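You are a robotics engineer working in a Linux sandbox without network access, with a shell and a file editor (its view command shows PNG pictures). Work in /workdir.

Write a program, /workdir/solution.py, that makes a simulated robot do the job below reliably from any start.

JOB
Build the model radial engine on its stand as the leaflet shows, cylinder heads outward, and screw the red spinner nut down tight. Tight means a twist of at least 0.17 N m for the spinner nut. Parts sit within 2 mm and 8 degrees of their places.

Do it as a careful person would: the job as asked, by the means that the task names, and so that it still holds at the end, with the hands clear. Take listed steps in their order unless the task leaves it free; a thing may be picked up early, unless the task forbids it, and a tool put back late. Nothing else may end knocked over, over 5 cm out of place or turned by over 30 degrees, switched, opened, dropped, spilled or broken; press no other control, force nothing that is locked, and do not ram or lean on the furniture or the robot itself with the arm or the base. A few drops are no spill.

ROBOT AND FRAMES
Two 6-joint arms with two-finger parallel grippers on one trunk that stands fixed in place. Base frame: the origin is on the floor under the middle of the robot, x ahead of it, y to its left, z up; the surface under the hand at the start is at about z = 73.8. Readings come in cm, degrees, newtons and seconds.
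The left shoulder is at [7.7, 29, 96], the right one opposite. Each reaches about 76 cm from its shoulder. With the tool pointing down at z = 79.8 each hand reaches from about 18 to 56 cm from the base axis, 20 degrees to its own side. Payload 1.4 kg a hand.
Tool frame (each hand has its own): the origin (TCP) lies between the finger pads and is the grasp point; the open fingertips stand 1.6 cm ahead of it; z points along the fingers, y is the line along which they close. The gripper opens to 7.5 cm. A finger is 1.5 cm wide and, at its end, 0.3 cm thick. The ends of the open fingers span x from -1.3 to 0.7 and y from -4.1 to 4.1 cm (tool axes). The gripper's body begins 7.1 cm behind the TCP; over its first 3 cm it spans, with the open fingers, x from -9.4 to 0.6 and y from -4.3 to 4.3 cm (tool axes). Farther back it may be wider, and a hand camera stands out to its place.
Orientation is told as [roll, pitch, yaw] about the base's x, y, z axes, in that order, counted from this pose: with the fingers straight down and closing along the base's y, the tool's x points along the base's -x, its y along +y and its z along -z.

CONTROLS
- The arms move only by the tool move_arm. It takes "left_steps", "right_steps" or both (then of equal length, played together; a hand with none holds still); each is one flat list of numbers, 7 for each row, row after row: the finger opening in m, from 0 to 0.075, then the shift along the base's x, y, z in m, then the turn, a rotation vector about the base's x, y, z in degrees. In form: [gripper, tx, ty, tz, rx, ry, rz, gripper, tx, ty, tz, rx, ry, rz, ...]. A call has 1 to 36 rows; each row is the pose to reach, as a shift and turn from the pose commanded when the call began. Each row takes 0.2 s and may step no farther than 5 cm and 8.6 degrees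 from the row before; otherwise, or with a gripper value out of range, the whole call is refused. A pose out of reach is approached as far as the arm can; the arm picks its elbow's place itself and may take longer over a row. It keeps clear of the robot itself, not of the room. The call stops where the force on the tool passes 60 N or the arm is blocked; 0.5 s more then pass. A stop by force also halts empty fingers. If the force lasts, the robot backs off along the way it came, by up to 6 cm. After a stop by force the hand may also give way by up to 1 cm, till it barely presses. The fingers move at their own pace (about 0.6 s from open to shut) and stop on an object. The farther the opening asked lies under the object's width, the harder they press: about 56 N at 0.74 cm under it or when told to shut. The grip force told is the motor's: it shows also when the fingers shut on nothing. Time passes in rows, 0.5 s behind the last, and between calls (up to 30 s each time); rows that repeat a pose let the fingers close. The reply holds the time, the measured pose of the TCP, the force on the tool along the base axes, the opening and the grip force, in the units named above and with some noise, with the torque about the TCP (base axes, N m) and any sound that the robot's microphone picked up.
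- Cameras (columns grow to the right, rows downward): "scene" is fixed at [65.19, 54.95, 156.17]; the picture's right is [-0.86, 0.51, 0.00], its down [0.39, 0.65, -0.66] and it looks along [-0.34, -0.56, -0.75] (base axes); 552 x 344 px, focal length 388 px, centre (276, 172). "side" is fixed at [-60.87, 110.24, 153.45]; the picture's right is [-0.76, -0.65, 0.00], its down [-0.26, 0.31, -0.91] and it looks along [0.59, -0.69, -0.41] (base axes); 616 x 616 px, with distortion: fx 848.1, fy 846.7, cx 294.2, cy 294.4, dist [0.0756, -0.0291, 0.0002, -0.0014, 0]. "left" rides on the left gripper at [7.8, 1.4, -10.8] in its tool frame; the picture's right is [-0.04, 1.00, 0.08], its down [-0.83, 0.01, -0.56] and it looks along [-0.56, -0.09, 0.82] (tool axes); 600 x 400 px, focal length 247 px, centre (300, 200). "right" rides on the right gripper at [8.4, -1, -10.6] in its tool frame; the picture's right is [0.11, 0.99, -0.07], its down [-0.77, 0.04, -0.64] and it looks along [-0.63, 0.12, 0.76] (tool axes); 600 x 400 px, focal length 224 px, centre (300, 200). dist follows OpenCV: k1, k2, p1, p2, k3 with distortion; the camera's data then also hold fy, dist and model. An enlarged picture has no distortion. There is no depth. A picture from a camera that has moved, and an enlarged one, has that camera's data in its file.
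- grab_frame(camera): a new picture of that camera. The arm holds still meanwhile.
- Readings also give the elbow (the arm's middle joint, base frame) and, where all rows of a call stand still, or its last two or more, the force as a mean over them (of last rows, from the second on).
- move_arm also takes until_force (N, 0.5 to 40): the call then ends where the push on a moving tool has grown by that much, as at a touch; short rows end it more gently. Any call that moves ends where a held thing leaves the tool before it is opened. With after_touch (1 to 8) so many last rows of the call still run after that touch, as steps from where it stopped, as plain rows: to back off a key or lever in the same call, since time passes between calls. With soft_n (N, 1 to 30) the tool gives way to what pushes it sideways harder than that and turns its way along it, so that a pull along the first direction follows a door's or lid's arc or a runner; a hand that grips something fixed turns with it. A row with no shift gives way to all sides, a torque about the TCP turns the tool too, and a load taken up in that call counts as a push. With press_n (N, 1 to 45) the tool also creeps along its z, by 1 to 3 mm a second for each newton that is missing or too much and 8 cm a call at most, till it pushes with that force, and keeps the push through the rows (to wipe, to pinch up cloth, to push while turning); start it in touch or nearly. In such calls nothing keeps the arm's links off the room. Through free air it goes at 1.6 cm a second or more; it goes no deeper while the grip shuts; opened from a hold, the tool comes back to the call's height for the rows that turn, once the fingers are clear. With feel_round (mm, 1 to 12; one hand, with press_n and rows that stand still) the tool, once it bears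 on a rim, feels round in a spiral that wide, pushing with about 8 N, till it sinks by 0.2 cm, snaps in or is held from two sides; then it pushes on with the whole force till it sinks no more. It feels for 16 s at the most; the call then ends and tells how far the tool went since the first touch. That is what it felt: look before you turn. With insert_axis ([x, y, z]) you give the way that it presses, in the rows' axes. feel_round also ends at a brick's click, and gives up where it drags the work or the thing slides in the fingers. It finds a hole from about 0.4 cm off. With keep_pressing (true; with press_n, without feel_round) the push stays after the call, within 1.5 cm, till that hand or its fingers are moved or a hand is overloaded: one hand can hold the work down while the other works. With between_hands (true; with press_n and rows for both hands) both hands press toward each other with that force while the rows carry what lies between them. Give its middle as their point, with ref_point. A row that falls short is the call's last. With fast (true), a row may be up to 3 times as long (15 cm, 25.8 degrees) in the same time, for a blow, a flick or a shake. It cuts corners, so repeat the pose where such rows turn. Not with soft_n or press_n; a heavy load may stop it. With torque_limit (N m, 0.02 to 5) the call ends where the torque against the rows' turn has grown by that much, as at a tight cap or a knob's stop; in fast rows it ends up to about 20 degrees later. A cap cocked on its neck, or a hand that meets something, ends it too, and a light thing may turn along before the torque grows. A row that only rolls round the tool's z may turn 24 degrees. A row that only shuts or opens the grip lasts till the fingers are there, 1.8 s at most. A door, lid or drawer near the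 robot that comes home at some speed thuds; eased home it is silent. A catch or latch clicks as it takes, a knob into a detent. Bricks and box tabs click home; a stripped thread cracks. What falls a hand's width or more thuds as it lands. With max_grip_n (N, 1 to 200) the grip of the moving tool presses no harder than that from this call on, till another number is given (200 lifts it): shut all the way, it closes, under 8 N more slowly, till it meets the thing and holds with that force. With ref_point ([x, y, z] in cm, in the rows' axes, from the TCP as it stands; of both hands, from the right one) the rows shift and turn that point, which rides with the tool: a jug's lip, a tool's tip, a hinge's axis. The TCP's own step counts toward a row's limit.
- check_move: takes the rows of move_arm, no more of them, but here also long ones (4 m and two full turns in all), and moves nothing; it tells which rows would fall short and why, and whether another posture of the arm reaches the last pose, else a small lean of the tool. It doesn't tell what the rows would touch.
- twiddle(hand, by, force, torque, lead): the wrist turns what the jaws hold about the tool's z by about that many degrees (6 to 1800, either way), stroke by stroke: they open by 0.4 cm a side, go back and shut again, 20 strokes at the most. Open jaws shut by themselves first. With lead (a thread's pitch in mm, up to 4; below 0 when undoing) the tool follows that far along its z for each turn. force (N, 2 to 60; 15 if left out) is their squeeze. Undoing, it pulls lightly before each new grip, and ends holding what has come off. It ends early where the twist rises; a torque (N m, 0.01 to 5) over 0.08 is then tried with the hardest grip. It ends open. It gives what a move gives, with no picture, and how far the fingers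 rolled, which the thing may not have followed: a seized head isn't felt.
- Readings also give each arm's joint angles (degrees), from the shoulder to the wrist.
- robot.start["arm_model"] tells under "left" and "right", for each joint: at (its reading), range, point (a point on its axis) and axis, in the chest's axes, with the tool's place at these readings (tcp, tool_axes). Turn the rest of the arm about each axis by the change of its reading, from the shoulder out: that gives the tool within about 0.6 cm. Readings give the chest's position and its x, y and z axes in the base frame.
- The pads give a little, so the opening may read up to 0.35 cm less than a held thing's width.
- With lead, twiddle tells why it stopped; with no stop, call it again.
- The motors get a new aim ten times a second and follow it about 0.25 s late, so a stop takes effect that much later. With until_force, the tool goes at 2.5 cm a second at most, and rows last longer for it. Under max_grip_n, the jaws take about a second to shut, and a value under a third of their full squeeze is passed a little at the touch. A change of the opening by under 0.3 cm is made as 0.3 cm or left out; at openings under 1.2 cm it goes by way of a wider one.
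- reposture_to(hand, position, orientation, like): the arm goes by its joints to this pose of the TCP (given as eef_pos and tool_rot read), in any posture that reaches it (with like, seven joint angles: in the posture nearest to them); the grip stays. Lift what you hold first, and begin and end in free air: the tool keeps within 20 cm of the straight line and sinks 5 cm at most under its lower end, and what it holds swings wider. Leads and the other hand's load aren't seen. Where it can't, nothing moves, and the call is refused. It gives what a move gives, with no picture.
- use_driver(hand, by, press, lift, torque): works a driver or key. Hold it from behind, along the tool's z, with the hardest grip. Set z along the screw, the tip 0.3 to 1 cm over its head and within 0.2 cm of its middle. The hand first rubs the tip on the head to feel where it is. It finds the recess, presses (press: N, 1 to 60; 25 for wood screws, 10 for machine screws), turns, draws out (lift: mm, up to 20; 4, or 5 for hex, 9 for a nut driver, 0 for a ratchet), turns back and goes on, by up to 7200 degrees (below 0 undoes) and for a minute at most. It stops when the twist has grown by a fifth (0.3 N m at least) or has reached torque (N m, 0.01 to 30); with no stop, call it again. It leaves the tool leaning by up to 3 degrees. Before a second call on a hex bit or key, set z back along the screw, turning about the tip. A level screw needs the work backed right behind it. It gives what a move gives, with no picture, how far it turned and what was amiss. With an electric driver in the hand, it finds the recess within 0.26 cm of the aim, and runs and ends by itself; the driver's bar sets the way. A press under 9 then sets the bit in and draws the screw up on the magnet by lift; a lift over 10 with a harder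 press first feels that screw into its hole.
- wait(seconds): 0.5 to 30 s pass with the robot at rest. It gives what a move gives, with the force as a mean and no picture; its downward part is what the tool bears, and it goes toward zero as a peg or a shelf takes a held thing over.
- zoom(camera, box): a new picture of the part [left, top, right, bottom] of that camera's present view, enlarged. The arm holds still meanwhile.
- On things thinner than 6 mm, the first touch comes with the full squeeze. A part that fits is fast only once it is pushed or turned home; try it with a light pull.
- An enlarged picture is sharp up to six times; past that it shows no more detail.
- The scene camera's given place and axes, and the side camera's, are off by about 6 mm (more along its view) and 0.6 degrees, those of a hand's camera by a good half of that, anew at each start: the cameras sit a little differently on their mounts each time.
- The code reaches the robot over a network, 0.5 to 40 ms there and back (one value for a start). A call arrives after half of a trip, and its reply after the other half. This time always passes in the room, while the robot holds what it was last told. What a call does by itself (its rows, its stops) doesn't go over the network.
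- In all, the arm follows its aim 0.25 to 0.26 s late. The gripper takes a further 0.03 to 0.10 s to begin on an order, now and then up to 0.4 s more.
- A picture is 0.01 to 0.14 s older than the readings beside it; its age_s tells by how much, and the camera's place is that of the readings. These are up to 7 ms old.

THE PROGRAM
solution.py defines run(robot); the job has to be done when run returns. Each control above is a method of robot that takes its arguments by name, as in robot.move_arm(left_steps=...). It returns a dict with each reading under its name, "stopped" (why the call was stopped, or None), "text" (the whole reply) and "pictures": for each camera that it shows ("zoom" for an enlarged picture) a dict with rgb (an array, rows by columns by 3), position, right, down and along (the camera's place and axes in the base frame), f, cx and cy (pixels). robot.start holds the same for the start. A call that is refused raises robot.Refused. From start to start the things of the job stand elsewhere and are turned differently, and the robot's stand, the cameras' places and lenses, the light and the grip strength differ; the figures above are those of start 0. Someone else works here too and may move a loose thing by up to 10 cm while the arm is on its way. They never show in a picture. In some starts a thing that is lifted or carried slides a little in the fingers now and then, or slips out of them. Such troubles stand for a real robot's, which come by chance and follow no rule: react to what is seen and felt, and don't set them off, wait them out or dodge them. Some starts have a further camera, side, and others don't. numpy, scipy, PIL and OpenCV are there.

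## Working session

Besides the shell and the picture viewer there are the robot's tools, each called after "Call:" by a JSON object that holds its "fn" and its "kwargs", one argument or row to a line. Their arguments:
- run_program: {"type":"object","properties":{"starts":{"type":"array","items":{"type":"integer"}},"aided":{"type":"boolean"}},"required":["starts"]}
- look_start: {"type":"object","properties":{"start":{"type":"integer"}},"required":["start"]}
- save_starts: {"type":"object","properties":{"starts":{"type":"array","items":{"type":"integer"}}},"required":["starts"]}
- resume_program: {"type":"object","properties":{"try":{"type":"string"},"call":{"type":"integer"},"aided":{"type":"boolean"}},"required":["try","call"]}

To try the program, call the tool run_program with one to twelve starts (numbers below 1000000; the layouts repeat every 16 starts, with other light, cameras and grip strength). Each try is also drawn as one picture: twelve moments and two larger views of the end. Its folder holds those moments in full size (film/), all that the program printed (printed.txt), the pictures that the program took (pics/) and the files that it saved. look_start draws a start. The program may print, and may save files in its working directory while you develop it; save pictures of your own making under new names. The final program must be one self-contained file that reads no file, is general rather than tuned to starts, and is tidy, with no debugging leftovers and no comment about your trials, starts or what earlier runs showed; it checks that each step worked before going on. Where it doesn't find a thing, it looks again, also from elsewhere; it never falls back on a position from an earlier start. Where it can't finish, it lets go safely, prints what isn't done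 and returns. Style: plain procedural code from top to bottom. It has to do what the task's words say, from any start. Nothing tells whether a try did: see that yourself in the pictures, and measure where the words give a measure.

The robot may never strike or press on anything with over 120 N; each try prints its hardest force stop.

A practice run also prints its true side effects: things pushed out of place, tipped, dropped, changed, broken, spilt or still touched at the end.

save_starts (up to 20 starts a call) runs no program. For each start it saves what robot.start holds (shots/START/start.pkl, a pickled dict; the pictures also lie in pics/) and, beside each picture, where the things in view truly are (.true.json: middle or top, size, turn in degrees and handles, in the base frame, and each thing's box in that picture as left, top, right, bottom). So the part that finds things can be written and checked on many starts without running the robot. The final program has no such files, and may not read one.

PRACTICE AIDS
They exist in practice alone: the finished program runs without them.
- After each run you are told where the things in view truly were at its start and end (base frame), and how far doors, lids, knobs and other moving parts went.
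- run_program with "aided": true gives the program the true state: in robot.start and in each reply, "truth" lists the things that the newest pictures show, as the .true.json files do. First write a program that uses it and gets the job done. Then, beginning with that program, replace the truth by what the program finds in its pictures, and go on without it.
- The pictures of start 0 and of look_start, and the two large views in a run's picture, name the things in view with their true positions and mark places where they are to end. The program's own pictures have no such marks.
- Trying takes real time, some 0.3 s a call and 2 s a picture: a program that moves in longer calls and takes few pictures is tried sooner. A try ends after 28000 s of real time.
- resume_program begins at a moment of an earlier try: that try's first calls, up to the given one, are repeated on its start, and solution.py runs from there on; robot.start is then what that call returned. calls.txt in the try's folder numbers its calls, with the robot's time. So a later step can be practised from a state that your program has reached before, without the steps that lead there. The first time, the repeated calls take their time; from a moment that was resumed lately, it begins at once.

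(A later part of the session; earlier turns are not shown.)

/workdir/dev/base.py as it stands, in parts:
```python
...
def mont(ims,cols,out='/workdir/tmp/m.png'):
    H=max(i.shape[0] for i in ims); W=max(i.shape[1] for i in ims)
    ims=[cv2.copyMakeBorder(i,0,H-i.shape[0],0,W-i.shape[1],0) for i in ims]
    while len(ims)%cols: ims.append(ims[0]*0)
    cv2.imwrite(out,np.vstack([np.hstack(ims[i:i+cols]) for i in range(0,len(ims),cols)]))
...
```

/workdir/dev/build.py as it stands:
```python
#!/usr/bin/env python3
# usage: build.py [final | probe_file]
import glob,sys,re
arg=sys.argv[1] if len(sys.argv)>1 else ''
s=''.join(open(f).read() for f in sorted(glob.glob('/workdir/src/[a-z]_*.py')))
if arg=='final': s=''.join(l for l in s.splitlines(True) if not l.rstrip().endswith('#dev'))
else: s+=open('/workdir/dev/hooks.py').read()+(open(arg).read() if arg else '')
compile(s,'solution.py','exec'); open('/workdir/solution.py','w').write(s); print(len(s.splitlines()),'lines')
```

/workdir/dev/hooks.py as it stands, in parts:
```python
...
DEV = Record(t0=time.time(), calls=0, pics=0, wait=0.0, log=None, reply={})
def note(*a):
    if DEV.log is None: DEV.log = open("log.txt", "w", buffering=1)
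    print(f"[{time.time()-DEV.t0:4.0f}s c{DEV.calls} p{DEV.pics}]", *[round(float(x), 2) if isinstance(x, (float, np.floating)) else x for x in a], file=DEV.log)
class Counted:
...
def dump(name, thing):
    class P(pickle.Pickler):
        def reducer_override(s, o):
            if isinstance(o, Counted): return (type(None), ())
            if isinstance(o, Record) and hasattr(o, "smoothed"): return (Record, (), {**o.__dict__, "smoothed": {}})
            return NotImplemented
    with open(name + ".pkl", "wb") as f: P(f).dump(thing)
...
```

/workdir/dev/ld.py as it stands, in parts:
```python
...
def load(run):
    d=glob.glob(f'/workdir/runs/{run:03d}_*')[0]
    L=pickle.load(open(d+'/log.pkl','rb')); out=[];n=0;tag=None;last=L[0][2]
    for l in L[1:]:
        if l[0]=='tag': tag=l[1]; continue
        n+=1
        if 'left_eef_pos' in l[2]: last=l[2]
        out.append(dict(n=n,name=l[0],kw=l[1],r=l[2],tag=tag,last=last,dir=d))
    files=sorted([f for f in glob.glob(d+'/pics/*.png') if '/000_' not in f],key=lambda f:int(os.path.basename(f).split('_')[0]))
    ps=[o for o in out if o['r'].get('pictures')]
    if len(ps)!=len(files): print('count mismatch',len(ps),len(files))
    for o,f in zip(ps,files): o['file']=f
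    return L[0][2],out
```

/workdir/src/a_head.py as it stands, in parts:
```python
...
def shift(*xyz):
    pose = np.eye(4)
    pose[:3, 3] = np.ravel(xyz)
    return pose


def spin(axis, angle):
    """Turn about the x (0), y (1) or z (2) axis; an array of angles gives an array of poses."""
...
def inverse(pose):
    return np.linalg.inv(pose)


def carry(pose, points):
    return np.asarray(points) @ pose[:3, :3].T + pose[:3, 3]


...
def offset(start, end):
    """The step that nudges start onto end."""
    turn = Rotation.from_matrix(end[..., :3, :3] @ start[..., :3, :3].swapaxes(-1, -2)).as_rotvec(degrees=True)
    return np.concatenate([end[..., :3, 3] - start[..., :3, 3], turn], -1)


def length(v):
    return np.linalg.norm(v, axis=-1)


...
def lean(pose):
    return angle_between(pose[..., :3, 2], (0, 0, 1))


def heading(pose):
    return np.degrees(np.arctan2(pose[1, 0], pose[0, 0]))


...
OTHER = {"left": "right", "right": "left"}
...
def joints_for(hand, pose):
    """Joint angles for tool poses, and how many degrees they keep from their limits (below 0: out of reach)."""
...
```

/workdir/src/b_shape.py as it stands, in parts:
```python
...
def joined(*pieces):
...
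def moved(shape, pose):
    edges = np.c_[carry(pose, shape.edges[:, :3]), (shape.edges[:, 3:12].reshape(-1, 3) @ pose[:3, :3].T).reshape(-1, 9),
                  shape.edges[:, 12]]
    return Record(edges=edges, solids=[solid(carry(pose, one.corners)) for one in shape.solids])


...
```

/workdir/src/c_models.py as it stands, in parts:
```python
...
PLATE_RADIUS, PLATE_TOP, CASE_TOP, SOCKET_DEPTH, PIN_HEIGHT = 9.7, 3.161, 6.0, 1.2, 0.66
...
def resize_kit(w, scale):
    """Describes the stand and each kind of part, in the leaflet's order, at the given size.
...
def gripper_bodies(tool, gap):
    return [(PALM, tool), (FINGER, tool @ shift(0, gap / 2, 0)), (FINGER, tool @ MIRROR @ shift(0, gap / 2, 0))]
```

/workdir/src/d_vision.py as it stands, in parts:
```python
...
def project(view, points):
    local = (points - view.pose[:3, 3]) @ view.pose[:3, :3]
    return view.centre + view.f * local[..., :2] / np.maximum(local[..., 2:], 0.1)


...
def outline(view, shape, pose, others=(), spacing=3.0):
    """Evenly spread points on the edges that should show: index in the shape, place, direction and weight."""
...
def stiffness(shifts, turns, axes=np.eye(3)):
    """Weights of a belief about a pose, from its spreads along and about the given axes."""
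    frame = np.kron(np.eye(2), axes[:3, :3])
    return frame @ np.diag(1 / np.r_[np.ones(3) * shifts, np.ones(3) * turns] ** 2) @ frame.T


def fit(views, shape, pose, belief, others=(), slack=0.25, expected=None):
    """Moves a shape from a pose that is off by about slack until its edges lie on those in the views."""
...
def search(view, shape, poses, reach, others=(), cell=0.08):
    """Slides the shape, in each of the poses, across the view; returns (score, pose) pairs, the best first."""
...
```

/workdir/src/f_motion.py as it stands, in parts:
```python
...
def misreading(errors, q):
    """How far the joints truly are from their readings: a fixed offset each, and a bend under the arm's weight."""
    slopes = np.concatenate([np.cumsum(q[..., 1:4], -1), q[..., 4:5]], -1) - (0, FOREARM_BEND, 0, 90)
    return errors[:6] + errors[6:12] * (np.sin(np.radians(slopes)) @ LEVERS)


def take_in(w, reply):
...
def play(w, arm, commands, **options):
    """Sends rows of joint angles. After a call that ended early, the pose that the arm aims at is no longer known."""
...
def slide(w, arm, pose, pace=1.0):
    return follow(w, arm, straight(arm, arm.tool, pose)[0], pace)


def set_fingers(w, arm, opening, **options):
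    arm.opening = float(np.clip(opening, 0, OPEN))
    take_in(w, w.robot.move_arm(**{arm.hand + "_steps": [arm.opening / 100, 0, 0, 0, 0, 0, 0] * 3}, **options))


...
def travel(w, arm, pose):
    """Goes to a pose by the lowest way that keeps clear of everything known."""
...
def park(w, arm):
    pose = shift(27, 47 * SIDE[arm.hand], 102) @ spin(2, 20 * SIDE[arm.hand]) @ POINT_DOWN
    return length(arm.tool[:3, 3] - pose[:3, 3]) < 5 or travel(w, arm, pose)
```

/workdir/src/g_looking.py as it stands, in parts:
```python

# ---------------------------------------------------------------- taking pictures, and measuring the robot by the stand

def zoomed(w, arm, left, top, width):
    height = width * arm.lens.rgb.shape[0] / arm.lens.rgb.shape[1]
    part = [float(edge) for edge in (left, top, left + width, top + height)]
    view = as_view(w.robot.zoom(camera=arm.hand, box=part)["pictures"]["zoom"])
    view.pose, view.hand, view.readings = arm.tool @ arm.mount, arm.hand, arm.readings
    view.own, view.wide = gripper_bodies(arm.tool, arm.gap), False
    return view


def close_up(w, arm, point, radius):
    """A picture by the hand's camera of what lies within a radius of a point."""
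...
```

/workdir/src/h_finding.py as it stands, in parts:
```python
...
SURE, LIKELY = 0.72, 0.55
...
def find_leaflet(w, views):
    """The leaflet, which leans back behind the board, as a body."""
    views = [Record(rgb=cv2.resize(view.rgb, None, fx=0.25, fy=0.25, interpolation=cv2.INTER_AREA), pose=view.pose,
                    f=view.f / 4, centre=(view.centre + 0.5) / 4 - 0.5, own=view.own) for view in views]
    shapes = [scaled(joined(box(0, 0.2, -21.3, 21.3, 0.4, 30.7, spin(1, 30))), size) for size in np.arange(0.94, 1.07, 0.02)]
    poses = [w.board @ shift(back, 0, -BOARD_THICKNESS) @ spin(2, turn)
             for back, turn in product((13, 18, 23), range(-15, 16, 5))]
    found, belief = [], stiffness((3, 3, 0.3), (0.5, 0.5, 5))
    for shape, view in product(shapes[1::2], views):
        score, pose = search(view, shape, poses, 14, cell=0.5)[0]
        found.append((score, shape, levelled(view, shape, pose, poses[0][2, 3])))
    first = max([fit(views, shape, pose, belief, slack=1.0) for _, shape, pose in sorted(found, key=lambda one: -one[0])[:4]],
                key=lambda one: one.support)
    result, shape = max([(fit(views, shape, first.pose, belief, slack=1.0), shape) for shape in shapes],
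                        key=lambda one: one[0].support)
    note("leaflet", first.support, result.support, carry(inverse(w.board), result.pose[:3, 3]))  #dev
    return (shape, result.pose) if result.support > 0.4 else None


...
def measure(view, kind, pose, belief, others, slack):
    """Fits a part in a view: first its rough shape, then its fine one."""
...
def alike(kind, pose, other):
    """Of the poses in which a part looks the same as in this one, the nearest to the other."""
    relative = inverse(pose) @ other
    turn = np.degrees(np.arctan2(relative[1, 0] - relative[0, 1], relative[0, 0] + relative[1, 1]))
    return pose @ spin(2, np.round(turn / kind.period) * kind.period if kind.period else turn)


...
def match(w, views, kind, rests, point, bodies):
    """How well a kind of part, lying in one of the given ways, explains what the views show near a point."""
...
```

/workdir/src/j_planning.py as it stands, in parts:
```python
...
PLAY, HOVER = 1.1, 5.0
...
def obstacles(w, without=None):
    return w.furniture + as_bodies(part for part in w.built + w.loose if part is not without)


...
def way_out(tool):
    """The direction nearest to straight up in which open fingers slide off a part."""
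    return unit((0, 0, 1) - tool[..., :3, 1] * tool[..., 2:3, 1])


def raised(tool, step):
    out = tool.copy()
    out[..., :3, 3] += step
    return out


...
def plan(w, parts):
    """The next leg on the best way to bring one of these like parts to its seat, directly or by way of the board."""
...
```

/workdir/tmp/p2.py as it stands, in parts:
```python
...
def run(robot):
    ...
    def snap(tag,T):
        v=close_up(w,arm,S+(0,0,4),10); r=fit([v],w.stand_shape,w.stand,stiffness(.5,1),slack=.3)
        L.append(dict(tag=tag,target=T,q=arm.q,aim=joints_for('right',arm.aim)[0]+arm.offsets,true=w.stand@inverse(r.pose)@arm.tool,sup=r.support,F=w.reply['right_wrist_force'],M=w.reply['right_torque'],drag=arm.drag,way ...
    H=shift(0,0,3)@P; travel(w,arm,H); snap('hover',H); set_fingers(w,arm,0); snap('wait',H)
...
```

Call:
{"fn": "run_program", "kwargs": {
  "starts": [6,7,8,12,13,15],
  "aided": true
}}

```text
start 6: the program ran to its end; ended at 70 s after 73 calls; force stops 0; side effects: none; picture: runs/016_start6/film.png
truly, at the start (base frame, cm): engine stand middle [56.4, -0.1, 77.9], turned -88.0 degrees; model crankshaft middle [64.2, 31.3, 79.9], turned 93.0 degrees; finned cylinder middle [65.0, -26.7, 76.4], turned 77.0 degrees; finned cylinder middle [41.5, 5.2, 76.4], turned 5.0 degrees; finned cylinder middle [39.7, -1.7, 76.4], turned 172.0 degrees; finned cylinder middle [46.6, 28.1, 76.4], turned 116.0 degrees; finned cylinder middle [34.5, -20.9, 76.0], turned -179.0 degrees; finned cylinder middle [62.7, 25.6, 76.4], turned 168.0 degrees; finned cylinder middle [41.2, 10.0, 76.4], turned -167.0 degrees; finned cylinder middle [61.0, -38.5, 76.4], turned -3.0 degrees; finned cylinder middle [55.2, 13.7, 76.4], turned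 -151.0 degrees; ignition ring middle [48.9, -17.7, 75.3], turned -72.0 degrees; large brass gear middle [52.0, -31.3, 75.5], turned -69.0 degrees; gear cover middle [36.4, 19.1, 75.2], turned 151.0 degrees; small steel gear middle [42.3, -24.7, 75.4], turned -30.0 degrees; nose case middle [41.0, -32.0, 75.5], turned 137.0 degrees
truly, at the end (base frame, cm): engine stand middle [56.4, -0.1, 77.9], turned -88.0 degrees; model crankshaft middle [64.2, 31.3, 79.9], turned 93.0 degrees; finned cylinder middle [65.0, -26.7, 76.4], turned 77.0 degrees; finned cylinder middle [41.5, 5.2, 76.4], turned 5.0 degrees; finned cylinder middle [39.7, -1.7, 76.4], turned 172.0 degrees; finned cylinder middle [46.6, 28.1, 76.4], turned 116.0 degrees; finned cylinder middle [34.5, -20.9, 76.0], turned -179.0 degrees; finned cylinder middle [62.7, 25.6, 76.4], turned 168.0 degrees; finned cylinder middle [41.2, 10.0, 76.4], turned -167.0 degrees; finned cylinder middle [61.0, -38.5, 76.4], turned -3.0 degrees; finned cylinder middle [55.2, 13.7, 76.4], turned -151.0 degrees; ignition ring middle [48.9, -17.7, 75.3], turned -72.0 degrees; large brass gear middle [52.0, -31.3, 75.5], turned -69.0 degrees; gear cover middle [36.4, 19.1, 75.2], turned 151.0 degrees; small steel gear middle [42.3, -24.7, 75.4], turned -30.0 degrees; nose case middle [41.0, -32.0, 75.5], turned 137.0 degrees
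True 18 73 -88 258 22

start 7: the program ran to its end; ended at 74 s after 73 calls; force stops 0; side effects: none; picture: runs/016_start7/film.png
truly, at the start (base frame, cm): engine stand middle [40.9, -5.0, 77.8], turned -86.0 degrees; model crankshaft middle [47.4, 26.7, 79.7], turned 1.0 degrees; finned cylinder middle [54.6, -36.9, 76.2], turned 70.0 degrees; finned cylinder middle [32.2, -18.3, 76.2], turned 18.0 degrees; finned cylinder middle [27.6, -0.7, 76.2], turned -18.0 degrees; finned cylinder middle [33.3, 21.3, 76.2], turned 104.0 degrees; finned cylinder middle [50.0, -17.0, 76.2], turned 117.0 degrees; finned cylinder middle [45.4, 20.5, 76.2], turned -107.0 degrees; finned cylinder middle [53.0, 19.5, 76.2], turned 123.0 degrees; finned cylinder middle [43.9, -38.8, 76.2], turned -175.0 degrees; finned cylinder middle [25.1, 23.0, 76.2], turned -95.0 degrees; ignition ring middle [41.6, -25.4, 75.2], turned -173.0 degrees; large brass gear middle [35.0, -37.6, 75.4], turned 47.0 degrees; gear cover middle [23.1, -10.3, 75.2], turned -16.0 degrees; small steel gear middle [35.4, -30.2, 75.3], turned 119.0 degrees; nose case middle [50.4, -23.8, 75.4], turned 99.0 degrees
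truly, at the end (base frame, cm): engine stand middle [40.9, -5.0, 77.8], turned -86.0 degrees; model crankshaft middle [47.4, 26.7, 79.7], turned 1.0 degrees; finned cylinder middle [54.6, -36.9, 76.2], turned 70.0 degrees; finned cylinder middle [32.2, -18.3, 76.2], turned 18.0 degrees; finned cylinder middle [27.6, -0.7, 76.2], turned -18.0 degrees; finned cylinder middle [33.3, 21.3, 76.2], turned 104.0 degrees; finned cylinder middle [50.0, -17.0, 76.2], turned 117.0 degrees; finned cylinder middle [45.4, 20.5, 76.2], turned -107.0 degrees; finned cylinder middle [53.0, 19.5, 76.2], turned 123.0 degrees; finned cylinder middle [43.9, -38.8, 76.2], turned -175.0 degrees; finned cylinder middle [25.1, 23.0, 76.2], turned -95.0 degrees; ignition ring middle [41.6, -25.4, 75.2], turned -173.0 degrees; large brass gear middle [35.0, -37.6, 75.4], turned 47.0 degrees; gear cover middle [23.1, -10.3, 75.2], turned -16.0 degrees; small steel gear middle [35.4, -30.2, 75.3], turned 119.0 degrees; nose case middle [50.4, -23.8, 75.4], turned 99.0 degrees
True 18 73 -86 278 25

start 8: the program ran to its end; ended at 76 s after 73 calls; force stops 0; side effects: none; picture: runs/016_start8/film.png
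truly, at the start (base frame, cm): engine stand middle [47.2, -5.2, 77.0], turned -61.0 degrees; model crankshaft middle [45.4, 31.9, 78.9], turned -177.0 degrees; finned cylinder middle [58.2, -22.2, 75.4], turned 108.0 degrees; finned cylinder middle [34.1, -4.3, 75.4], turned 103.0 degrees; finned cylinder middle [27.5, 27.9, 75.4], turned -155.0 degrees; finned cylinder middle [30.6, 23.1, 75.4], turned -167.0 degrees; finned cylinder middle [59.7, -16.5, 75.4], turned -177.0 degrees; finned cylinder middle [47.0, 24.3, 75.4], turned -60.0 degrees; finned cylinder middle [49.5, 37.1, 75.4], turned -153.0 degrees; finned cylinder middle [62.6, -31.8, 75.4], turned -71.0 degrees; finned cylinder middle [25.7, 13.5, 75.4], turned -114.0 degrees; ignition ring middle [48.8, -23.1, 74.5], turned 128.0 degrees; large brass gear middle [49.7, -33.5, 74.6], turned 149.0 degrees; gear cover middle [33.6, 35.1, 74.6], turned 37.0 degrees; small steel gear middle [38.1, -37.3, 74.5], turned -97.0 degrees; nose case middle [38.3, -30.3, 74.6], turned 25.0 degrees
truly, at the end (base frame, cm): engine stand middle [47.2, -5.2, 77.0], turned -61.0 degrees; model crankshaft middle [45.4, 31.9, 78.9], turned -177.0 degrees; finned cylinder middle [58.2, -22.2, 75.4], turned 108.0 degrees; finned cylinder middle [34.1, -4.3, 75.4], turned 103.0 degrees; finned cylinder middle [27.5, 27.9, 75.4], turned -155.0 degrees; finned cylinder middle [30.6, 23.1, 75.4], turned -167.0 degrees; finned cylinder middle [59.7, -16.5, 75.4], turned -177.0 degrees; finned cylinder middle [47.0, 24.3, 75.4], turned -60.0 degrees; finned cylinder middle [49.5, 37.1, 75.4], turned -153.0 degrees; finned cylinder middle [62.6, -31.8, 75.4], turned -71.0 degrees; finned cylinder middle [25.7, 13.5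, 75.4], turned -114.0 degrees; ignition ring middle [48.8, -23.1, 74.5], turned 128.0 degrees; large brass gear middle [49.7, -33.5, 74.6], turned 149.0 degrees; gear cover middle [33.6, 35.1, 74.6], turned 37.0 degrees; small steel gear middle [38.1, -37.3, 74.5], turned -97.0 degrees; nose case middle [38.3, -30.3, 74.6], turned 25.0 degrees
True 18 73 -62 253 24

start 12: the program ran to its end; ended at 73 s after 73 calls; force stops 0; side effects: none; picture: runs/016_start12/film.png
truly, at the start (base frame, cm): engine stand middle [47.1, 0.8, 78.9], turned -76.0 degrees; model crankshaft middle [54.6, 33.6, 80.8], turned 137.0 degrees; finned cylinder middle [38.0, -22.6, 77.3], turned -109.0 degrees; finned cylinder middle [30.6, -16.6, 77.0], turned 141.0 degrees; finned cylinder middle [33.6, 6.0, 77.3], turned -47.0 degrees; finned cylinder middle [40.7, 26.8, 77.3], turned 154.0 degrees; finned cylinder middle [32.8, -26.9, 77.3], turned -32.0 degrees; finned cylinder middle [55.9, 27.2, 77.3], turned -65.0 degrees; finned cylinder middle [30.6, 20.9, 77.1], turned -36.0 degrees; finned cylinder middle [48.5, -29.8, 77.3], turned 82.0 degrees; finned cylinder middle [53.2, 20.9, 77.3], turned 93.0 degrees; ignition ring middle [51.4, -16.1, 76.4], turned -163.0 degrees; large brass gear middle [36.3, 18.2, 76.5], turned -43.0 degrees; gear cover middle [37.9, -32.2, 76.5], turned -147.0 degrees; small steel gear middle [48.7, -38.7, 75.5], turned -84.0 degrees; nose case middle [58.2, -34.5, 76.5], turned -80.0 degrees
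truly, at the end (base frame, cm): engine stand middle [47.1, 0.8, 78.9], turned -76.0 degrees; model crankshaft middle [54.6, 33.6, 80.8], turned 137.0 degrees; finned cylinder middle [38.0, -22.6, 77.3], turned -109.0 degrees; finned cylinder middle [30.6, -16.6, 77.0], turned 141.0 degrees; finned cylinder middle [33.6, 6.0, 77.3], turned -47.0 degrees; finned cylinder middle [40.7, 26.8, 77.3], turned 154.0 degrees; finned cylinder middle [32.8, -26.9, 77.3], turned -32.0 degrees; finned cylinder middle [55.9, 27.2, 77.3], turned -65.0 degrees; finned cylinder middle [30.6, 20.9, 77.1], turned -36.0 degrees; finned cylinder middle [48.5, -29.8, 77.3], turned 82.0 degrees; finned cylinder middle [53.2, 20.9, 77.3], turned 93.0 degrees; ignition ring middle [51.4, -16.1, 76.4], turned -163.0 degrees; large brass gear middle [36.3, 18.2, 76.5], turned -43.0 degrees; gear cover middle [37.9, -32.2, 76.5], turned -147.0 degrees; small steel gear middle [48.7, -38.7, 75.5], turned -84.0 degrees; nose case middle [58.2, -34.5, 76.5], turned -80.0 degrees
True 18 73 -76 259 22

start 13: the program ran to its end; ended at 69 s after 73 calls; force stops 0; side effects: none; picture: runs/016_start13/film.png
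truly, at the start (base frame, cm): engine stand middle [49.1, -10.7, 78.3], turned 12.0 degrees; model crankshaft middle [49.2, 19.6, 80.3], turned 137.0 degrees; finned cylinder middle [39.1, -50.7, 76.7], turned 78.0 degrees; finned cylinder middle [33.4, -22.9, 76.7], turned 147.0 degrees; finned cylinder middle [44.0, 25.1, 76.7], turned -162.0 degrees; finned cylinder middle [37.6, 15.8, 76.7], turned 69.0 degrees; finned cylinder middle [32.3, -30.7, 76.7], turned 9.0 degrees; finned cylinder middle [53.1, 12.6, 76.7], turned -30.0 degrees; finned cylinder middle [33.1, -9.4, 76.7], turned 132.0 degrees; finned cylinder middle [50.3, -49.0, 76.7], turned 164.0 degrees; finned cylinder middle [48.7, 7.7, 76.7], turned -70.0 degrees; ignition ring middle [40.1, -34.9, 75.7], turned 50.0 degrees; large brass gear middle [28.2, 0.1, 75.9], turned -47.0 degrees; gear cover middle [38.8, -43.1, 75.9], turned -98.0 degrees; small steel gear middle [29.9, -45.6, 75.8], turned 166.0 degrees; nose case middle [26.0, -38.3, 75.9], turned 167.0 degrees
truly, at the end (base frame, cm): engine stand middle [49.1, -10.7, 78.3], turned 12.0 degrees; model crankshaft middle [49.2, 19.6, 80.3], turned 137.0 degrees; finned cylinder middle [39.1, -50.7, 76.7], turned 78.0 degrees; finned cylinder middle [33.4, -22.9, 76.7], turned 147.0 degrees; finned cylinder middle [44.0, 25.1, 76.7], turned -162.0 degrees; finned cylinder middle [37.6, 15.8, 76.7], turned 69.0 degrees; finned cylinder middle [32.3, -30.7, 76.7], turned 9.0 degrees; finned cylinder middle [53.1, 12.6, 76.7], turned -30.0 degrees; finned cylinder middle [33.1, -9.4, 76.7], turned 132.0 degrees; finned cylinder middle [50.3, -49.0, 76.7], turned 164.0 degrees; finned cylinder middle [48.7, 7.7, 76.7], turned -70.0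 degrees; ignition ring middle [40.1, -34.9, 75.7], turned 50.0 degrees; large brass gear middle [28.2, 0.1, 75.9], turned -47.0 degrees; gear cover middle [38.8, -43.1, 75.9], turned -98.0 degrees; small steel gear middle [29.9, -45.6, 75.8], turned 166.0 degrees; nose case middle [26.0, -38.3, 75.9], turned 167.0 degrees
True 18 73 13 262 20

start 15: the program ran to its end; ended at 73 s after 73 calls; force stops 0; side effects: none; picture: runs/016_start15/film.png
truly, at the start (base frame, cm): engine stand middle [52.5, 1.8, 77.4], turned -71.0 degrees; model crankshaft middle [57.0, 35.4, 79.2], turned 103.0 degrees; finned cylinder middle [66.3, -19.8, 75.9], turned 149.0 degrees; finned cylinder middle [40.5, -8.8, 75.9], turned -24.0 degrees; finned cylinder middle [48.7, 42.3, 75.1], turned -19.0 degrees; finned cylinder middle [43.3, 29.3, 75.9], turned 77.0 degrees; finned cylinder middle [63.5, -11.2, 75.9], turned -38.0 degrees; finned cylinder middle [55.6, 29.7, 75.9], turned 170.0 degrees; finned cylinder middle [60.7, 38.3, 75.9], turned 146.0 degrees; finned cylinder middle [66.5, -39.5, 74.9], turned -7.0 degrees; finned cylinder middle [60.2, 22.4, 75.9], turned 47.0 degrees; ignition ring middle [54.4, -19.7, 75.0], turned 155.0 degrees; large brass gear middle [57.8, -27.9, 75.1], turned 140.0 degrees; gear cover middle [36.4, 27.0, 75.2], turned -4.0 degrees; small steel gear middle [48.1, -32.6, 75.0], turned 121.0 degrees; nose case middle [40.3, -19.7, 75.2], turned -161.0 degrees
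truly, at the end (base frame, cm): engine stand middle [52.5, 1.8, 77.4], turned -71.0 degrees; model crankshaft middle [57.0, 35.4, 79.2], turned 103.0 degrees; finned cylinder middle [66.3, -19.8, 75.9], turned 149.0 degrees; finned cylinder middle [40.5, -8.8, 75.9], turned -24.0 degrees; finned cylinder middle [48.7, 42.3, 75.1], turned -19.0 degrees; finned cylinder middle [43.3, 29.3, 75.9], turned 77.0 degrees; finned cylinder middle [63.5, -11.2, 75.9], turned -38.0 degrees; finned cylinder middle [55.6, 29.7, 75.9], turned 170.0 degrees; finned cylinder middle [60.7, 38.3, 75.9], turned 146.0 degrees; finned cylinder middle [66.5, -39.5, 74.9], turned -7.0 degrees; finned cylinder middle [60.2, 22.4, 75.9], turned 47.0 degrees; ignition ring middle [54.4, -19.7, 75.0], turned 155.0 degrees; large brass gear middle [57.8, -27.9, 75.1], turned 140.0 degrees; gear cover middle [36.4, 27.0, 75.2], turned -4.0 degrees; small steel gear middle [48.1, -32.6, 75.0], turned 121.0 degrees; nose case middle [40.3, -19.7, 75.2], turned -161.0 degrees
True 18 73 -71 259 25
```

```bash
cd /workdir && cat >> dev/hooks.py <<'E'
def remember(view, arm):
    with open("views.pkl", "ab") as f: pickle.dump((DEV.pics, view.pose, view.f, view.centre, arm.hand, arm.tool, arm.gap, arm.readings), f)
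    view.n = DEV.pics
def overlay(view, bodies, text="", others=()):
    im = (255 * (view.rgb[:, :, ::-1] / 255.) ** .75).astype("uint8").copy()
    for i, (shape, pose) in enumerate(bodies):
        P = outline(view, shape, pose, list(others) + [b for j, b in enumerate(bodies) if j != i], 4)[1]
        px = project(view, P).round().astype(int); im[px[:, 1], px[:, 0]] = [(0, 255, 0), (255, 255, 0), (255, 0, 255)][i % 3]
    cv2.putText(im, f"p{view.n} c{DEV.calls} {text}", (3, 14), 0, 0.5, (0, 255, 255), 1)
    cv2.imwrite(f"o{view.n:04d}.jpg", im, [cv2.IMWRITE_JPEG_QUALITY, 92])
def restored(robot, path):
    w = pickle.load(open(path, "rb")); w.robot = Counted(robot); DEV.calls = int(os.path.basename(path)[1:-4])
    resize_kit(w, w.scale)
    for p in w.loose + w.built + [a.held for a in w.arms.values() if a.held]: p.kind = w.kinds[p.kind.name]
    take_in(w, robot.start); return w
E
python3 - <<'E'
s=open('/workdir/src/g_looking.py').read()
s=s.replace("gripper_bodies(arm.tool, arm.gap), False\n","gripper_bodies(arm.tool, arm.gap), False\n    remember(view, arm)  #dev\n")
open('/workdir/src/g_looking.py','w').write(s)
s=open('/workdir/src/h_finding.py').read()
s=s.replace("max([(fit(views, shape, first.pose, belief, slack=1.0), shape) for shape in shapes],","max([(fit(views, shape, start, belief, slack=1.0), shape) for shape in shapes],").replace("    result, shape = max([(fit(views, shape, start","    start = shift(*first.pose[:2, 3], poses[0][2, 3]) @ spin(2, heading(first.pose))\n    result, shape = max([(fit(views, shape, start")
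open('/workdir/src/h_finding.py','w').write(s)
E
cat > src/k_handling.py <<'E'


# ---------------------------------------------------------------- taking parts up and putting them down

def see_lying(w, arm, part):
    """Measures a loose part from where the hand is; tells whether it still lies there."""
    kind, others = part.kind, obstacles(w, part)[2:]
    middle = carry(part.pose, kind.shape.hull.middle)
    view = close_up(w, arm, middle, kind.shape.hull.radius + 1.5)
    found = match(w, [view], kind, kind.rests if lean(part.pose) > 30 else kind.rests[:1], middle, others)
    if found.score < LIKELY:
        note("not there", kind.name, found.score); overlay(view, [(kind.shape, part.pose)], "missing")  #dev
        return False
    start = search(view, kind.shape, [found.pose], 0.5, others)[0][1]
    result = measure(view, kind, start, stiffness((1, 1, 0.25), 5), others, 0.1)
    note("lying", kind.name, found.score, result.support, offset(part.pose, alike(kind, result.pose, part.pose)), "lean", lean(result.pose), "z", result.pose[2, 3] - w.stand[2, 3])  #dev
    overlay(view, [(kind.fine, result.pose)], f"lying {result.support:.2f}", others)  #dev
    part.pose = alike(kind, upright(result.pose) if lean(result.pose) < 5 else result.pose, part.pose)
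    return True


def upright(pose):
    return shift(pose[:3, 3]) @ spin(2, heading(pose))


def see_held(w, arm):
    """Measures how a part sits in the fingers."""
    part, kind = arm.held, arm.held.kind
    pose = arm.tool @ part.in_hand
    view = close_up(w, arm, carry(pose, kind.shape.hull.middle), kind.shape.hull.radius + 1)
    result = measure(view, kind, pose, stiffness((0.3, 0.06, 0.3), (3, 6, 2), arm.tool), [], 0.15)
    seen = inverse(arm.tool) @ alike(kind, result.pose, pose)
    note("held", kind.name, result.support, result.seen, offset(part.in_hand, seen), "gap", arm.gap)  #dev
    overlay(view, [(kind.fine, result.pose)], f"held {result.support:.2f}")  #dev
    part.in_hand = seen
    return view


def see_engine(w, arm, views):
    """Where the stand is, as seen from this posture of the arm."""
    views = views + [close_up(w, arm, carry(w.stand, (0, 0, CASE_TOP)), PLATE_RADIUS)]
    others = [(arm.held.kind.shape, arm.tool @ arm.held.in_hand)] if arm.held else []
    result = fit(views, w.engine, w.stand, stiffness(0.3, 0.5), others, 0.25)
    note("engine", result.support, result.seen, offset(w.stand, result.pose))  #dev
    overlay(views[-1], [(w.engine, result.pose)], f"engine {result.support:.2f}", others)  #dev
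    return result.pose


def pick(w, leg):
    arm, part = leg.arm, leg.part
    park(w, w.arms[OTHER[arm.hand]])
    arm.opening = leg.grasp.opening
    hold = inverse(part.pose) @ leg.take
    if not travel(w, arm, raised(leg.take, HOVER * way_out(leg.take))) or not see_lying(w, arm, part):
        return False
    tool = part.pose @ hold
    slide(w, arm, raised(tool, 2.5 * way_out(tool)))
    note("above", offset(raised(tool, 2.5 * way_out(tool)), arm.tool))  #dev
    slide(w, arm, tool)
    note("at", offset(tool, arm.tool))  #dev
    set_fingers(w, arm, 0)
    note("shut", arm.gap, leg.grasp.width, offset(tool, arm.tool))  #dev
    part.in_hand = inverse(arm.tool) @ tool @ inverse(leg.grasp.tool)
    part.in_hand[1, 3] = inverse(leg.grasp.tool)[1, 3]
    arm.held, w.loose = part, [other for other in w.loose if other is not part]
    slide(w, arm, raised(tool, (0, 0, 3)))
    see_held(w, arm)
    return True


def build_in(w, part, pose):
    part.pose = pose
    w.built.append(part)
    w.engine = joined(w.engine, moved(part.kind.shape, pose))
E
cat > tmp/p6.py <<'E'

def put(w,leg):
    arm,part,place=leg.arm,leg.part,leg.place
    goal=leg.put@inverse(leg.grasp.tool)
    if not travel(w,arm,raised(goal@inverse(part.in_hand),(0,0,place.above+1.2))): return False
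    aim=goal
    if place.seat:
        for h in (0.5,0.3):
            v=see_held(w,arm); st=see_engine(w,arm,[v]); aim=st@inverse(w.stand)@goal
            note('rel',offset(aim,arm.tool@part.in_hand))
            if h>.4: slide(w,arm,aim@shift(0,0,place.above+h)@inverse(part.in_hand))
    tool=aim@shift(0,0,place.short)@inverse(part.in_hand)
    slide(w,arm,raised(tool,(0,0,max(-.3,place.above-1.6))),.4)
    note('down',offset(aim,arm.tool@part.in_hand),w.reply[arm.hand+'_wrist_force'])
    if place.seat and (arm.tool@part.in_hand)[2,3]-aim[2,3]>place.above-.35:
        a=arm.aim; play(w,arm,[joints_for(arm.hand,arm.aim)[0]+misreading(arm.errors,arm.q)]*0+[arm.q],) if 0 else None
        r=w.robot.move_arm(**{arm.hand+'_steps':[0,0,0,0,0,0,0]*3},press_n=10,feel_round=4,insert_axis=[0,0,-1]); take_in(w,r); arm.aim=None
        note('FEEL',r['stopped'],{k:v for k,v in r.items() if k not in w.robot.start and k!='pictures'},offset(aim,arm.tool@part.in_hand),r['t'])
    if place.above>2 and place.seat:
        slide(w,arm,raised(tool,(0,0,-.2)),.8); note('down2',offset(aim,arm.tool@part.in_hand),w.reply[arm.hand+'_wrist_force'])
    if place.seat:
        v=see_held(w,arm); st=see_engine(w,arm,[v]); note('SEATED?',offset(st@inverse(w.stand)@goal,arm.tool@part.in_hand))
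    set_fingers(w,arm,leg.grasp.opening); arm.held=None; note('open',offset(tool,arm.tool))
    slide(w,arm,raised(tool,max(HOVER,place.above+1)*way_out(tool)))
    if place.seat: build_in(w,part,goal)
    else: part.pose=goal; w.loose.append(part)
    return True
def run(robot):
    import glob
    st=robot.start['left_eef_pos']
    f=min(glob.glob('/workdir/runs/01[56]*/w73.pkl'),key=lambda f:length(np.subtract(pickle.load(open(f,'rb')).reply['left_eef_pos'],st)))
    w=restored(robot,f); note(f)
    for name in ['crankshaft','cylinder','cylinder','brass gear','ignition ring','gear cover']:
        leg=plan(w,[p for p in w.loose if p.kind.name==name])
        if not pick(w,leg) or not put(w,leg): break
E
python3 dev/build.py tmp/p6.py; tail -3 runs/015_start0/calls.txt | cut -c1-200
```

```text
1462 lines
71 48.4 s zoom
72 48.4 s zoom
73 70.7 s move_arm
```

Call:
{"fn": "resume_program", "kwargs": {
  "try": "015_start0",
  "call": 73
}}

```text
start 0: the program ran to its end; ended at 257 s after 120 calls; force stops 0; side effects: none; picture: runs/017_start0/film.png
truly, at the start (base frame, cm): engine stand middle [47.3, -0.6, 77.5], turned -83.0 degrees; model crankshaft middle [45.9, 31.8, 79.3], turned -119.0 degrees; finned cylinder middle [41.4, -35.3, 76.1], turned 159.0 degrees; finned cylinder middle [54.9, -18.3, 76.1], turned -152.0 degrees; finned cylinder middle [43.2, -16.3, 76.1], turned 165.0 degrees; finned cylinder middle [31.5, 25.2, 76.1], turned -41.0 degrees; finned cylinder middle [30.2, -1.3, 76.1], turned -71.0 degrees; finned cylinder middle [49.7, 23.4, 76.1], turned 39.0 degrees; finned cylinder middle [38.6, 34.5, 76.1], turned -8.0 degrees; finned cylinder middle [50.1, -33.8, 76.1], turned 26.0 degrees; finned cylinder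 middle [56.1, 22.3, 76.1], turned -132.0 degrees; ignition ring middle [61.1, -29.2, 75.2], turned 143.0 degrees; large brass gear middle [49.3, -44.3, 74.9], turned 165.0 degrees; gear cover middle [25.4, 11.7, 75.2], turned 156.0 degrees; small steel gear middle [44.2, -24.0, 75.2], turned 95.0 degrees; nose case middle [34.9, -35.7, 75.4], turned 102.0 degrees
truly, at the end (base frame, cm): engine stand middle [47.3, -0.6, 77.5], turned -83.0 degrees; model crankshaft middle [46.8, 0.1, 84.2], turned -172.0 degrees; finned cylinder middle [41.5, -35.3, 76.1], turned 159.0 degrees; finned cylinder middle [54.9, -18.3, 76.1], turned -152.0 degrees; finned cylinder middle [43.2, -16.3, 76.1], turned 165.0 degrees; finned cylinder middle [52.9, -4.3, 78.9], turned -34.0 degrees; finned cylinder middle [30.2, -1.3, 76.1], turned -71.0 degrees; finned cylinder middle [49.7, 23.4, 76.1], turned 39.0 degrees; finned cylinder middle [38.6, 34.5, 76.1], turned -8.0 degrees; finned cylinder middle [55.0, -1.2, 78.7], turned 6.0 degrees; finned cylinder middle [56.1, 22.3, 76.1], turned -132.0 degrees; ignition ring middle [47.2, -0.5, 80.8], turned -179.0 degrees; large brass gear middle [47.1, -0.4, 81.4], turned -98.0 degrees; gear cover middle [25.4, 11.7, 75.2], turned 156.0 degrees; small steel gear middle [44.2, -24.0, 75.2], turned 95.0 degrees; nose case middle [34.9, -35.6, 75.4], turned 102.0 degrees
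```

```bash
cd /workdir && cut -c1-420 runs/017_start0/log.txt; ls runs/017_start0/*.jpg | wc -l; cat dev/mont.py
```

```text
[  36s c73 p0] /workdir/runs/015_start0/w73.pkl
[  36s c73 p0] plan crankshaft 2 [('l', 0.5, 22), ('l', 1.0, 22)]
[  39s c75 p1] lying crankshaft 0.79 0.79 [ 0.21 -0.22 -0.05  0.15  1.22  0.35] lean 1.23 z -0.05
[  39s c76 p1] above [-0.08 -0.16 -0.09 -0.39  0.3  -0.35]
[  40s c77 p1] at [ 0.02 -0.03 -0.06  0.22  0.2  -0.01]
[  42s c78 p1] shut 0.84 0.93 [ 0.02 -0.04 -0.06  0.14  0.17 -0.05]
[  43s c80 p2] held crankshaft 0.79 290.0 [-0.07 -0.01  0.08  0.05  2.46  1.37] gap 0.84
[  48s c82 p3] held crankshaft 0.79 300.0 [ 0.02  0.   -0.01 -0.46  0.29 -1.04] gap 0.84
[  49s c83 p4] engine 0.87 1080.0 [-0.04 -0.3   0.31 -0.72  0.21 -0.12]
[  49s c83 p4] rel [-0.43  0.29  1.69  1.12  0.29  1.04]
[  50s c85 p5] held crankshaft 0.81 300.0 [ 0.    0.   -0.   -0.01 -0.01 -0.  ] gap 0.84
[  50s c86 p6] engine 0.85 1104.0 [ 0.02 -0.29  0.29 -0.66  0.31  0.04]
[  50s c86 p6] rel [-0.14  0.17  1.62  0.42  0.12  0.1 ]
[  52s c87 p6] down [ 0.04 -0.03  0.24 -0.42 -0.15 -0.15] [-1.0, -0.6, 1.3]
[  53s c88 p7] held crankshaft 0.67 305.0 [ 0.05  0.01 -0.04 -0.46  0.13 -0.84] gap 0.84
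[  53s c89 p8] engine 0.85 1173.0 [-0.   -0.27  0.27 -0.63  0.2   0.06]
[  53s c89 p8] SEATED? [ 0.03  0.    0.28 -0.31  0.05  0.78]
[  54s c90 p8] open [ 0.05  0.01  0.18 -0.48 -0.23 -0.15]
[  55s c91 p8] plan cylinder 2 [('r', 0.9, 30), ('r', 1.4, 30)]
[  60s c94 p9] lying cylinder 0.81 0.83 [-0.26  0.19  0.12  1.41  0.72  0.32] lean 1.59 z 0.12
[  61s c95 p9] above [ 0.12  0.04  0.18 -0.16  0.06 -0.19]
[  62s c96 p9] at [-0.06  0.13  0.13  0.14  0.02 -0.22]
[  63s c97 p9] shut 2.55 2.62 [-0.07  0.19  0.06  0.17 -0.07 -0.12]
[  65s c99 p10] held cylinder 0.74 2471.0 [ 0.08 -0.05  0.02 -0.42  0.28 -1.37] gap 2.55
[  70s c101 p11] held cylinder 0.65 2442.0 [ 0.04  0.01 -0.05 -0.11  1.6   0.44] gap 2.52
[  70s c102 p12] engine 0.0 0.0 [0. 0. 0. 0. 0. 0.]
[  71s c102 p12] rel [0.03 0.16 2.08 0.42 1.34 0.23]
[  72s c104 p13] held cylinder 0.67 2453.0 [-0.25  0.03  0.28  0.58 -2.06  0.07] gap 2.52
[  72s c105 p14] engine 0.0 0.0 [0. 0. 0. 0. 0. 0.]
[  73s c105 p14] rel [ 0.39  0.    0.71 -0.52 -1.96 -0.55]
[  74s c106 p14] down [ 0.18  0.13  0.33  0.55 -0.46  0.13] [-3.5, -0.9, 0.4]
[ 107s c107 p14] FEEL None {'left_mean force': [1.88, 0.71, 0.71], 'right_mean force': [-3.42, -1.37, 9.71], 'the right tool went since the first touch': [0.01, -0.03, 0.03]} [ 0.38  0.15 -0.02  3.75 -2.84  1.67] 134.0
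[ 107s c108 p15] held cylinder 0.5 2382.0 [ 0.1  -0.06 -0.16  3.46  3.74  0.21] gap 2.49
[ 108s c109 p16] engine 0.0 0.0 [0. 0. 0. 0. 0. 0.]
[ 108s c109 p16] SEATED? [0.22 0.05 0.05 0.47 0.83 0.38]
[ 109s c110 p16] open [ 0.23 -0.06 -0.31  3.13 -2.79  2.12]
[ 111s c111 p16] plan cylinder 30 [('r', 2.3, 21), ('r', 1.6, 20)]
[ 114s c114 p17] lying cylinder 0.79 0.82 [-0.22  0.24  0.78  1.75 -0.58  0.9 ] lean 1.85 z 0.78
[ 115s c115 p17] above [-0.1  -0.02  0.08 -0.05  0.1   0.24]
[ 116s c116 p17] at [ 0.03  0.17  0.18  0.26 -0.08  0.08]
[ 117s c117 p17] shut 2.6 2.62 [ 0.15  0.4   0.34  0.77 -0.42  0.06]
[ 119s c119 p18] held cylinder 0.67 2443.0 [ 0.38 -0.07 -0.05 -0.61  7.05 -0.18] gap 2.6
[ 119s c119 p18] tight travel -0.51
[ 125s c121 p19] held cylinder 0.8 2351.0 [-0.16  0.01  0.08 -0.46 -4.34  0.42] gap 2.58
[ 126s c122 p20] engine 0.0 0.0 [0. 0. 0. 0. 0. 0.]
[ 126s c122 p20] rel [-0.04 -0.17  1.55 -1.63 -3.26 -2.03]
[ 128s c124 p21] held cylinder 0.79 2361.0 [ 0.01  0.   -0.01 -0.08  0.1   0.07] gap 2.58
[ 128s c125 p22] engine 0.0 0.0 [0. 0. 0. 0. 0. 0.]
[ 128s c125 p22] rel [ 0.08 -0.07  1.11 -0.14  0.09 -0.38]
[ 130s c126 p22] down [-0.01  0.17  0.13  0.52 -0.15  0.28] [1.3, -1.3, 6.3]
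[ 131s c127 p23] held cylinder 0.76 2364.0 [ 0.01 -0.   -0.01  0.1   0.06  0.04] gap 2.58
[ 131s c128 p24] engine 0.0 0.0 [0. 0. 0. 0. 0. 0.]
[ 131s c128 p24] SEATED? [-0.02  0.17  0.13  0.48 -0.03  0.26]
[ 132s c129 p24] open [-0.24  0.09 -0.29  0.38  0.32  0.19]
[ 133s c130 p24] plan brass gear 2 [('r', 0.3, 11), ('r', 1.0, 22)]
[ 135s c132 p25] lying brass gear 0.68 0.61 [-0.25  0.18  0.12 -0.2  -0.27 -0.05] lean 12.18 z -0.14
[ 136s c133 p25] above [-0.01  0.02 -0.13  0.22  0.14  0.12]
[ 137s c134 p25] at [-0.06  0.05 -0.01  0.14  0.09 -0.08]
[ 138s c135 p25] shut 5.07 5.48 [-0.03  0.07  0.01  0.18 -0.   -0.06]
[ 140s c137 p26] held brass gear 0.62 1969.0 [ 0.11 -0.02  0.03  0.19 -0.41 -0.08] gap 5.07
[ 147s c140 p27] held brass gear 0.65 1988.0 [ 0.    0.   -0.01 -0.07  0.76  0.03] gap 5.07
[ 147s c141 p28] engine 0.82 746.0 [ 0.06  0.14  0.03  0.41 -0.05  0.16]
[ 147s c141 p28] rel [-0.1  -0.26  9.4  -0.85  0.54 -0.2 ]
[ 149s c143 p29] held brass gear 0.64 1963.0 [-0.   -0.    0.01  0.16 -0.57 -0.07] gap 5.07
[ 150s c144 p30] engine 0.79 800.0 [ 0.08  0.16  0.09  0.43 -0.09  0.15]
[ 150s c144 p30] rel [-0.07 -0.12  8.52 -0.18 -0.24  0.12]
[ 152s c145 p30] down [-0.1  -0.03  6.13 -0.22  0.11  0.07] [0.3, -0.1, 0.6]
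[ 155s c146 p30] down2 [-0.01 -0.04  0.21 -0.06  0.21 -0.12] [0.9, 0.6, 5.2]
[ 156s c147 p31] held brass gear 0.66 1968.0 [ 0.    0.    0.   -0.08  0.    0.03] gap 5.07
[ 156s c148 p32] engine 0.84 988.0 [ 0.1   0.16  0.05  0.53 -0.28  0.07]
[ 156s c148 p32] SEATED? [-0.02 -0.03  0.25 -0.09  0.44 -0.04]
[ 157s c149 p32] open [-0.05 -0.02 -0.   -0.22  0.46 -0.12]
[ 159s c150 p32] plan ignition ring 69 [('r', 1.4, 22), ('r', 1.8, 22)]
[ 164s c153 p33] lying ignition ring 0.89 0.89 [ 0.04 -0.01  0.09 -0.45 -0.01  0.  ] lean 0.45 z 0.09
[ 164s c154 p33] above [ 0.13 -0.07 -0.05 -0.02 -0.3  -0.05]
[ 165s c155 p33] at [-0.09  0.01  0.01  0.11  0.15 -0.04]
[ 166s c156 p33] shut 0.98 0.93 [ 0.02 -0.    0.05  0.15 -0.18  0.04]
[ 168s c158 p34] held ignition ring 0.9 1452.0 [-0.23 -0.08 -0.18 -0.69  0.02 -0.29] gap 0.98
[ 172s c160 p35] held ignition ring 0.88 1456.0 [ 0.01  0.    0.02  0.    0.24 -0.  ] gap 0.98
[ 173s c161 p36] engine 0.0 0.0 [0. 0. 0. 0. 0. 0.]
[ 173s c161 p36] rel [-0.02  0.08  9.1   0.33 -0.26 -0.02]
[ 174s c163 p37] held ignition ring 0.88 1456.0 [ 0.    0.    0.    0.02 -0.    0.01] gap 0.98
[ 174s c164 p38] engine 0.0 0.0 [0. 0. 0. 0. 0. 0.]
[ 174s c164 p38] rel [-0.05  0.06  8.48 -0.13  0.2   0.12]
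[ 175s c165 p38] down [-0.05 -0.01  7.34 -0.25  0.24  0.11] [0.9, 0.9, 0.7]
[ 178s c166 p38] down2 [ 0.08 -0.01  1.1   0.06 -0.07 -0.09] [1.0, 0.3, 2.9]
[ 179s c167 p39] held ignition ring 0.82 1458.0 [ 0.01 -0.   -0.    0.    0.24 -0.  ] gap 0.98
[ 179s c168 p40] engine 0.0 0.0 [0. 0. 0. 0. 0. 0.]
[ 179s c168 p40] SEATED? [ 0.07 -0.    1.11  0.29  0.02 -0.09]
[ 181s c169 p40] open [-0.05 -0.01  0.23  0.27  0.28 -0.15]
[ 183s c170 p40] plan gear cover 5 [('r', 0.5, 10), ('r', 1.0, 22)]
[ 189s c174 p41] lying gear cover 0.89 0.89 [-0.06  0.35  0.52  0.56  0.35  0.18] lean 16.4 z 0.4
[ 189s c175 p41] STOPPED None [('right hand out of reach, approached as far as the arm can', "row 2 (row 2: the arm would meet the robot's body; short by 0.4 cm and 0.0 degrees)")]
[ 189s c175 p41] above [ 0.11 -0.27  1.42  0.38 -0.39 -0.03]
[ 190s c176 p41] STOPPED None [('right hand out of reach, approached as far as the arm can', "row 1 (row 1: the arm would meet the robot's body; short by 1.3 cm and 1.0 degrees)")]
[ 190s c176 p41] at [ 0.02 -0.57  3.9   0.38 -0.41  0.05]
[ 190s c177 p41] shut 0.0 5.08 [ 0.   -0.43  3.71  0.5  -0.34  0.14]
[ 191s c179 p42] held gear cover 0.22 425.0 [ -0.25   0.1    0.09  -0.12 -10.65   0.17] gap 0.0
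[ 191s c180 p42] tight travel -0.77
[ 195s c183 p43] held gear cover 0.16 442.0 [ 0.13  0.03  0.03 -1.23 -4.39  0.31] gap 0.0
[ 195s c184 p44] engine 0.73 1000.0 [-0.01  0.04  0.12  0.45 -0.1   0.1 ]
[ 195s c184 p44] rel [-1.71 -1.05  6.08  2.38 -1.48  0.11]
[ 196s c186 p45] held gear cover 0.47 442.0 [ 0.19 -0.11  0.08  4.65  3.97 -0.74] gap 0.0
[ 196s c187 p46] engine 0.82 1298.0 [-0.05  0.12  0.09  0.41 -0.08  0.18]
[ 196s c187 p46] rel [-3.01 -2.52  5.11 -6.95  1.14 -0.19]
[ 198s c188 p46] down [-0.82 -0.68  3.27 -0.89  0.97  0.05] [-0.5, -0.9, -1.5]
[ 200s c189 p46] down2 [ 0.18 -0.12  0.95  0.4  -0.62 -0.24] [3.2, 1.3, 1.1]
[ 200s c190 p47] held gear cover 0.24 462.0 [  0.33   0.02  -0.29  -4.06 -16.15   0.04] gap 0.0
[ 201s c191 p48] engine 0.76 1050.0 [-0.06  0.14  0.01  0.36  0.06  0.17]
[ 201s c191 p48] SEATED? [ -0.14  -0.36   1.24  13.31 -11.35  -0.26]
[ 203s c192 p48] open [ 0.83 -1.24  0.81 -1.03 -1.67 -1.31]
48
#!/usr/bin/env python3
# usage: mont.py out cols scale [rot] files...
import sys,cv2,numpy as np,os
out,cols,sc=sys.argv[1],int(sys.argv[2]),float(sys.argv[3]); fs=sys.argv[4:]
rot=fs[0]=='rot'
if rot: fs=fs[1:]
ims=[]
for f in fs:
    im=cv2.imread(f)
    if rot: im=im[::-1,::-1].copy()
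    im=cv2.resize(im,(int(600*sc),int(400*sc)),interpolation=cv2.INTER_AREA if sc<1 else cv2.INTER_CUBIC)
    cv2.putText(im,os.path.basename(f)[:-4],(3,12),0,0.4,(0,255,255),1)
    ims.append(im)
while len(ims)%cols: ims.append(ims[0]*0)
cv2.imwrite(out,np.vstack([np.hstack(ims[i:i+cols]) for i in range(0,len(ims),cols)]))
```

```bash
cd /workdir && cat > dev/mo.sh <<'E'
#!/bin/bash
# usage: mo.sh rundir cols scale n...
d=$1; c=$2; s=$3; shift 3; fs=""; for n in "$@"; do fs="$fs $(printf "/workdir/runs/$d/o%04d.jpg" $n)"; done
rm -f /workdir/tmp/m.png; /workdir/dev/mont.py /workdir/tmp/m.png $c $s $fs
E
chmod +x dev/mo.sh; sed -i 's/^    cv2.putText(im,os.path.basename(f)\[:-4\],(3,12)/    if f[-3:]!="jpg": cv2.putText(im,os.path.basename(f)[:-4],(3,12)/' dev/mont.py; dev/mo.sh 017_start0 3 1 5 6 7 11 12 15 21 22 29 30 37 48
```

```text
(no output)
```

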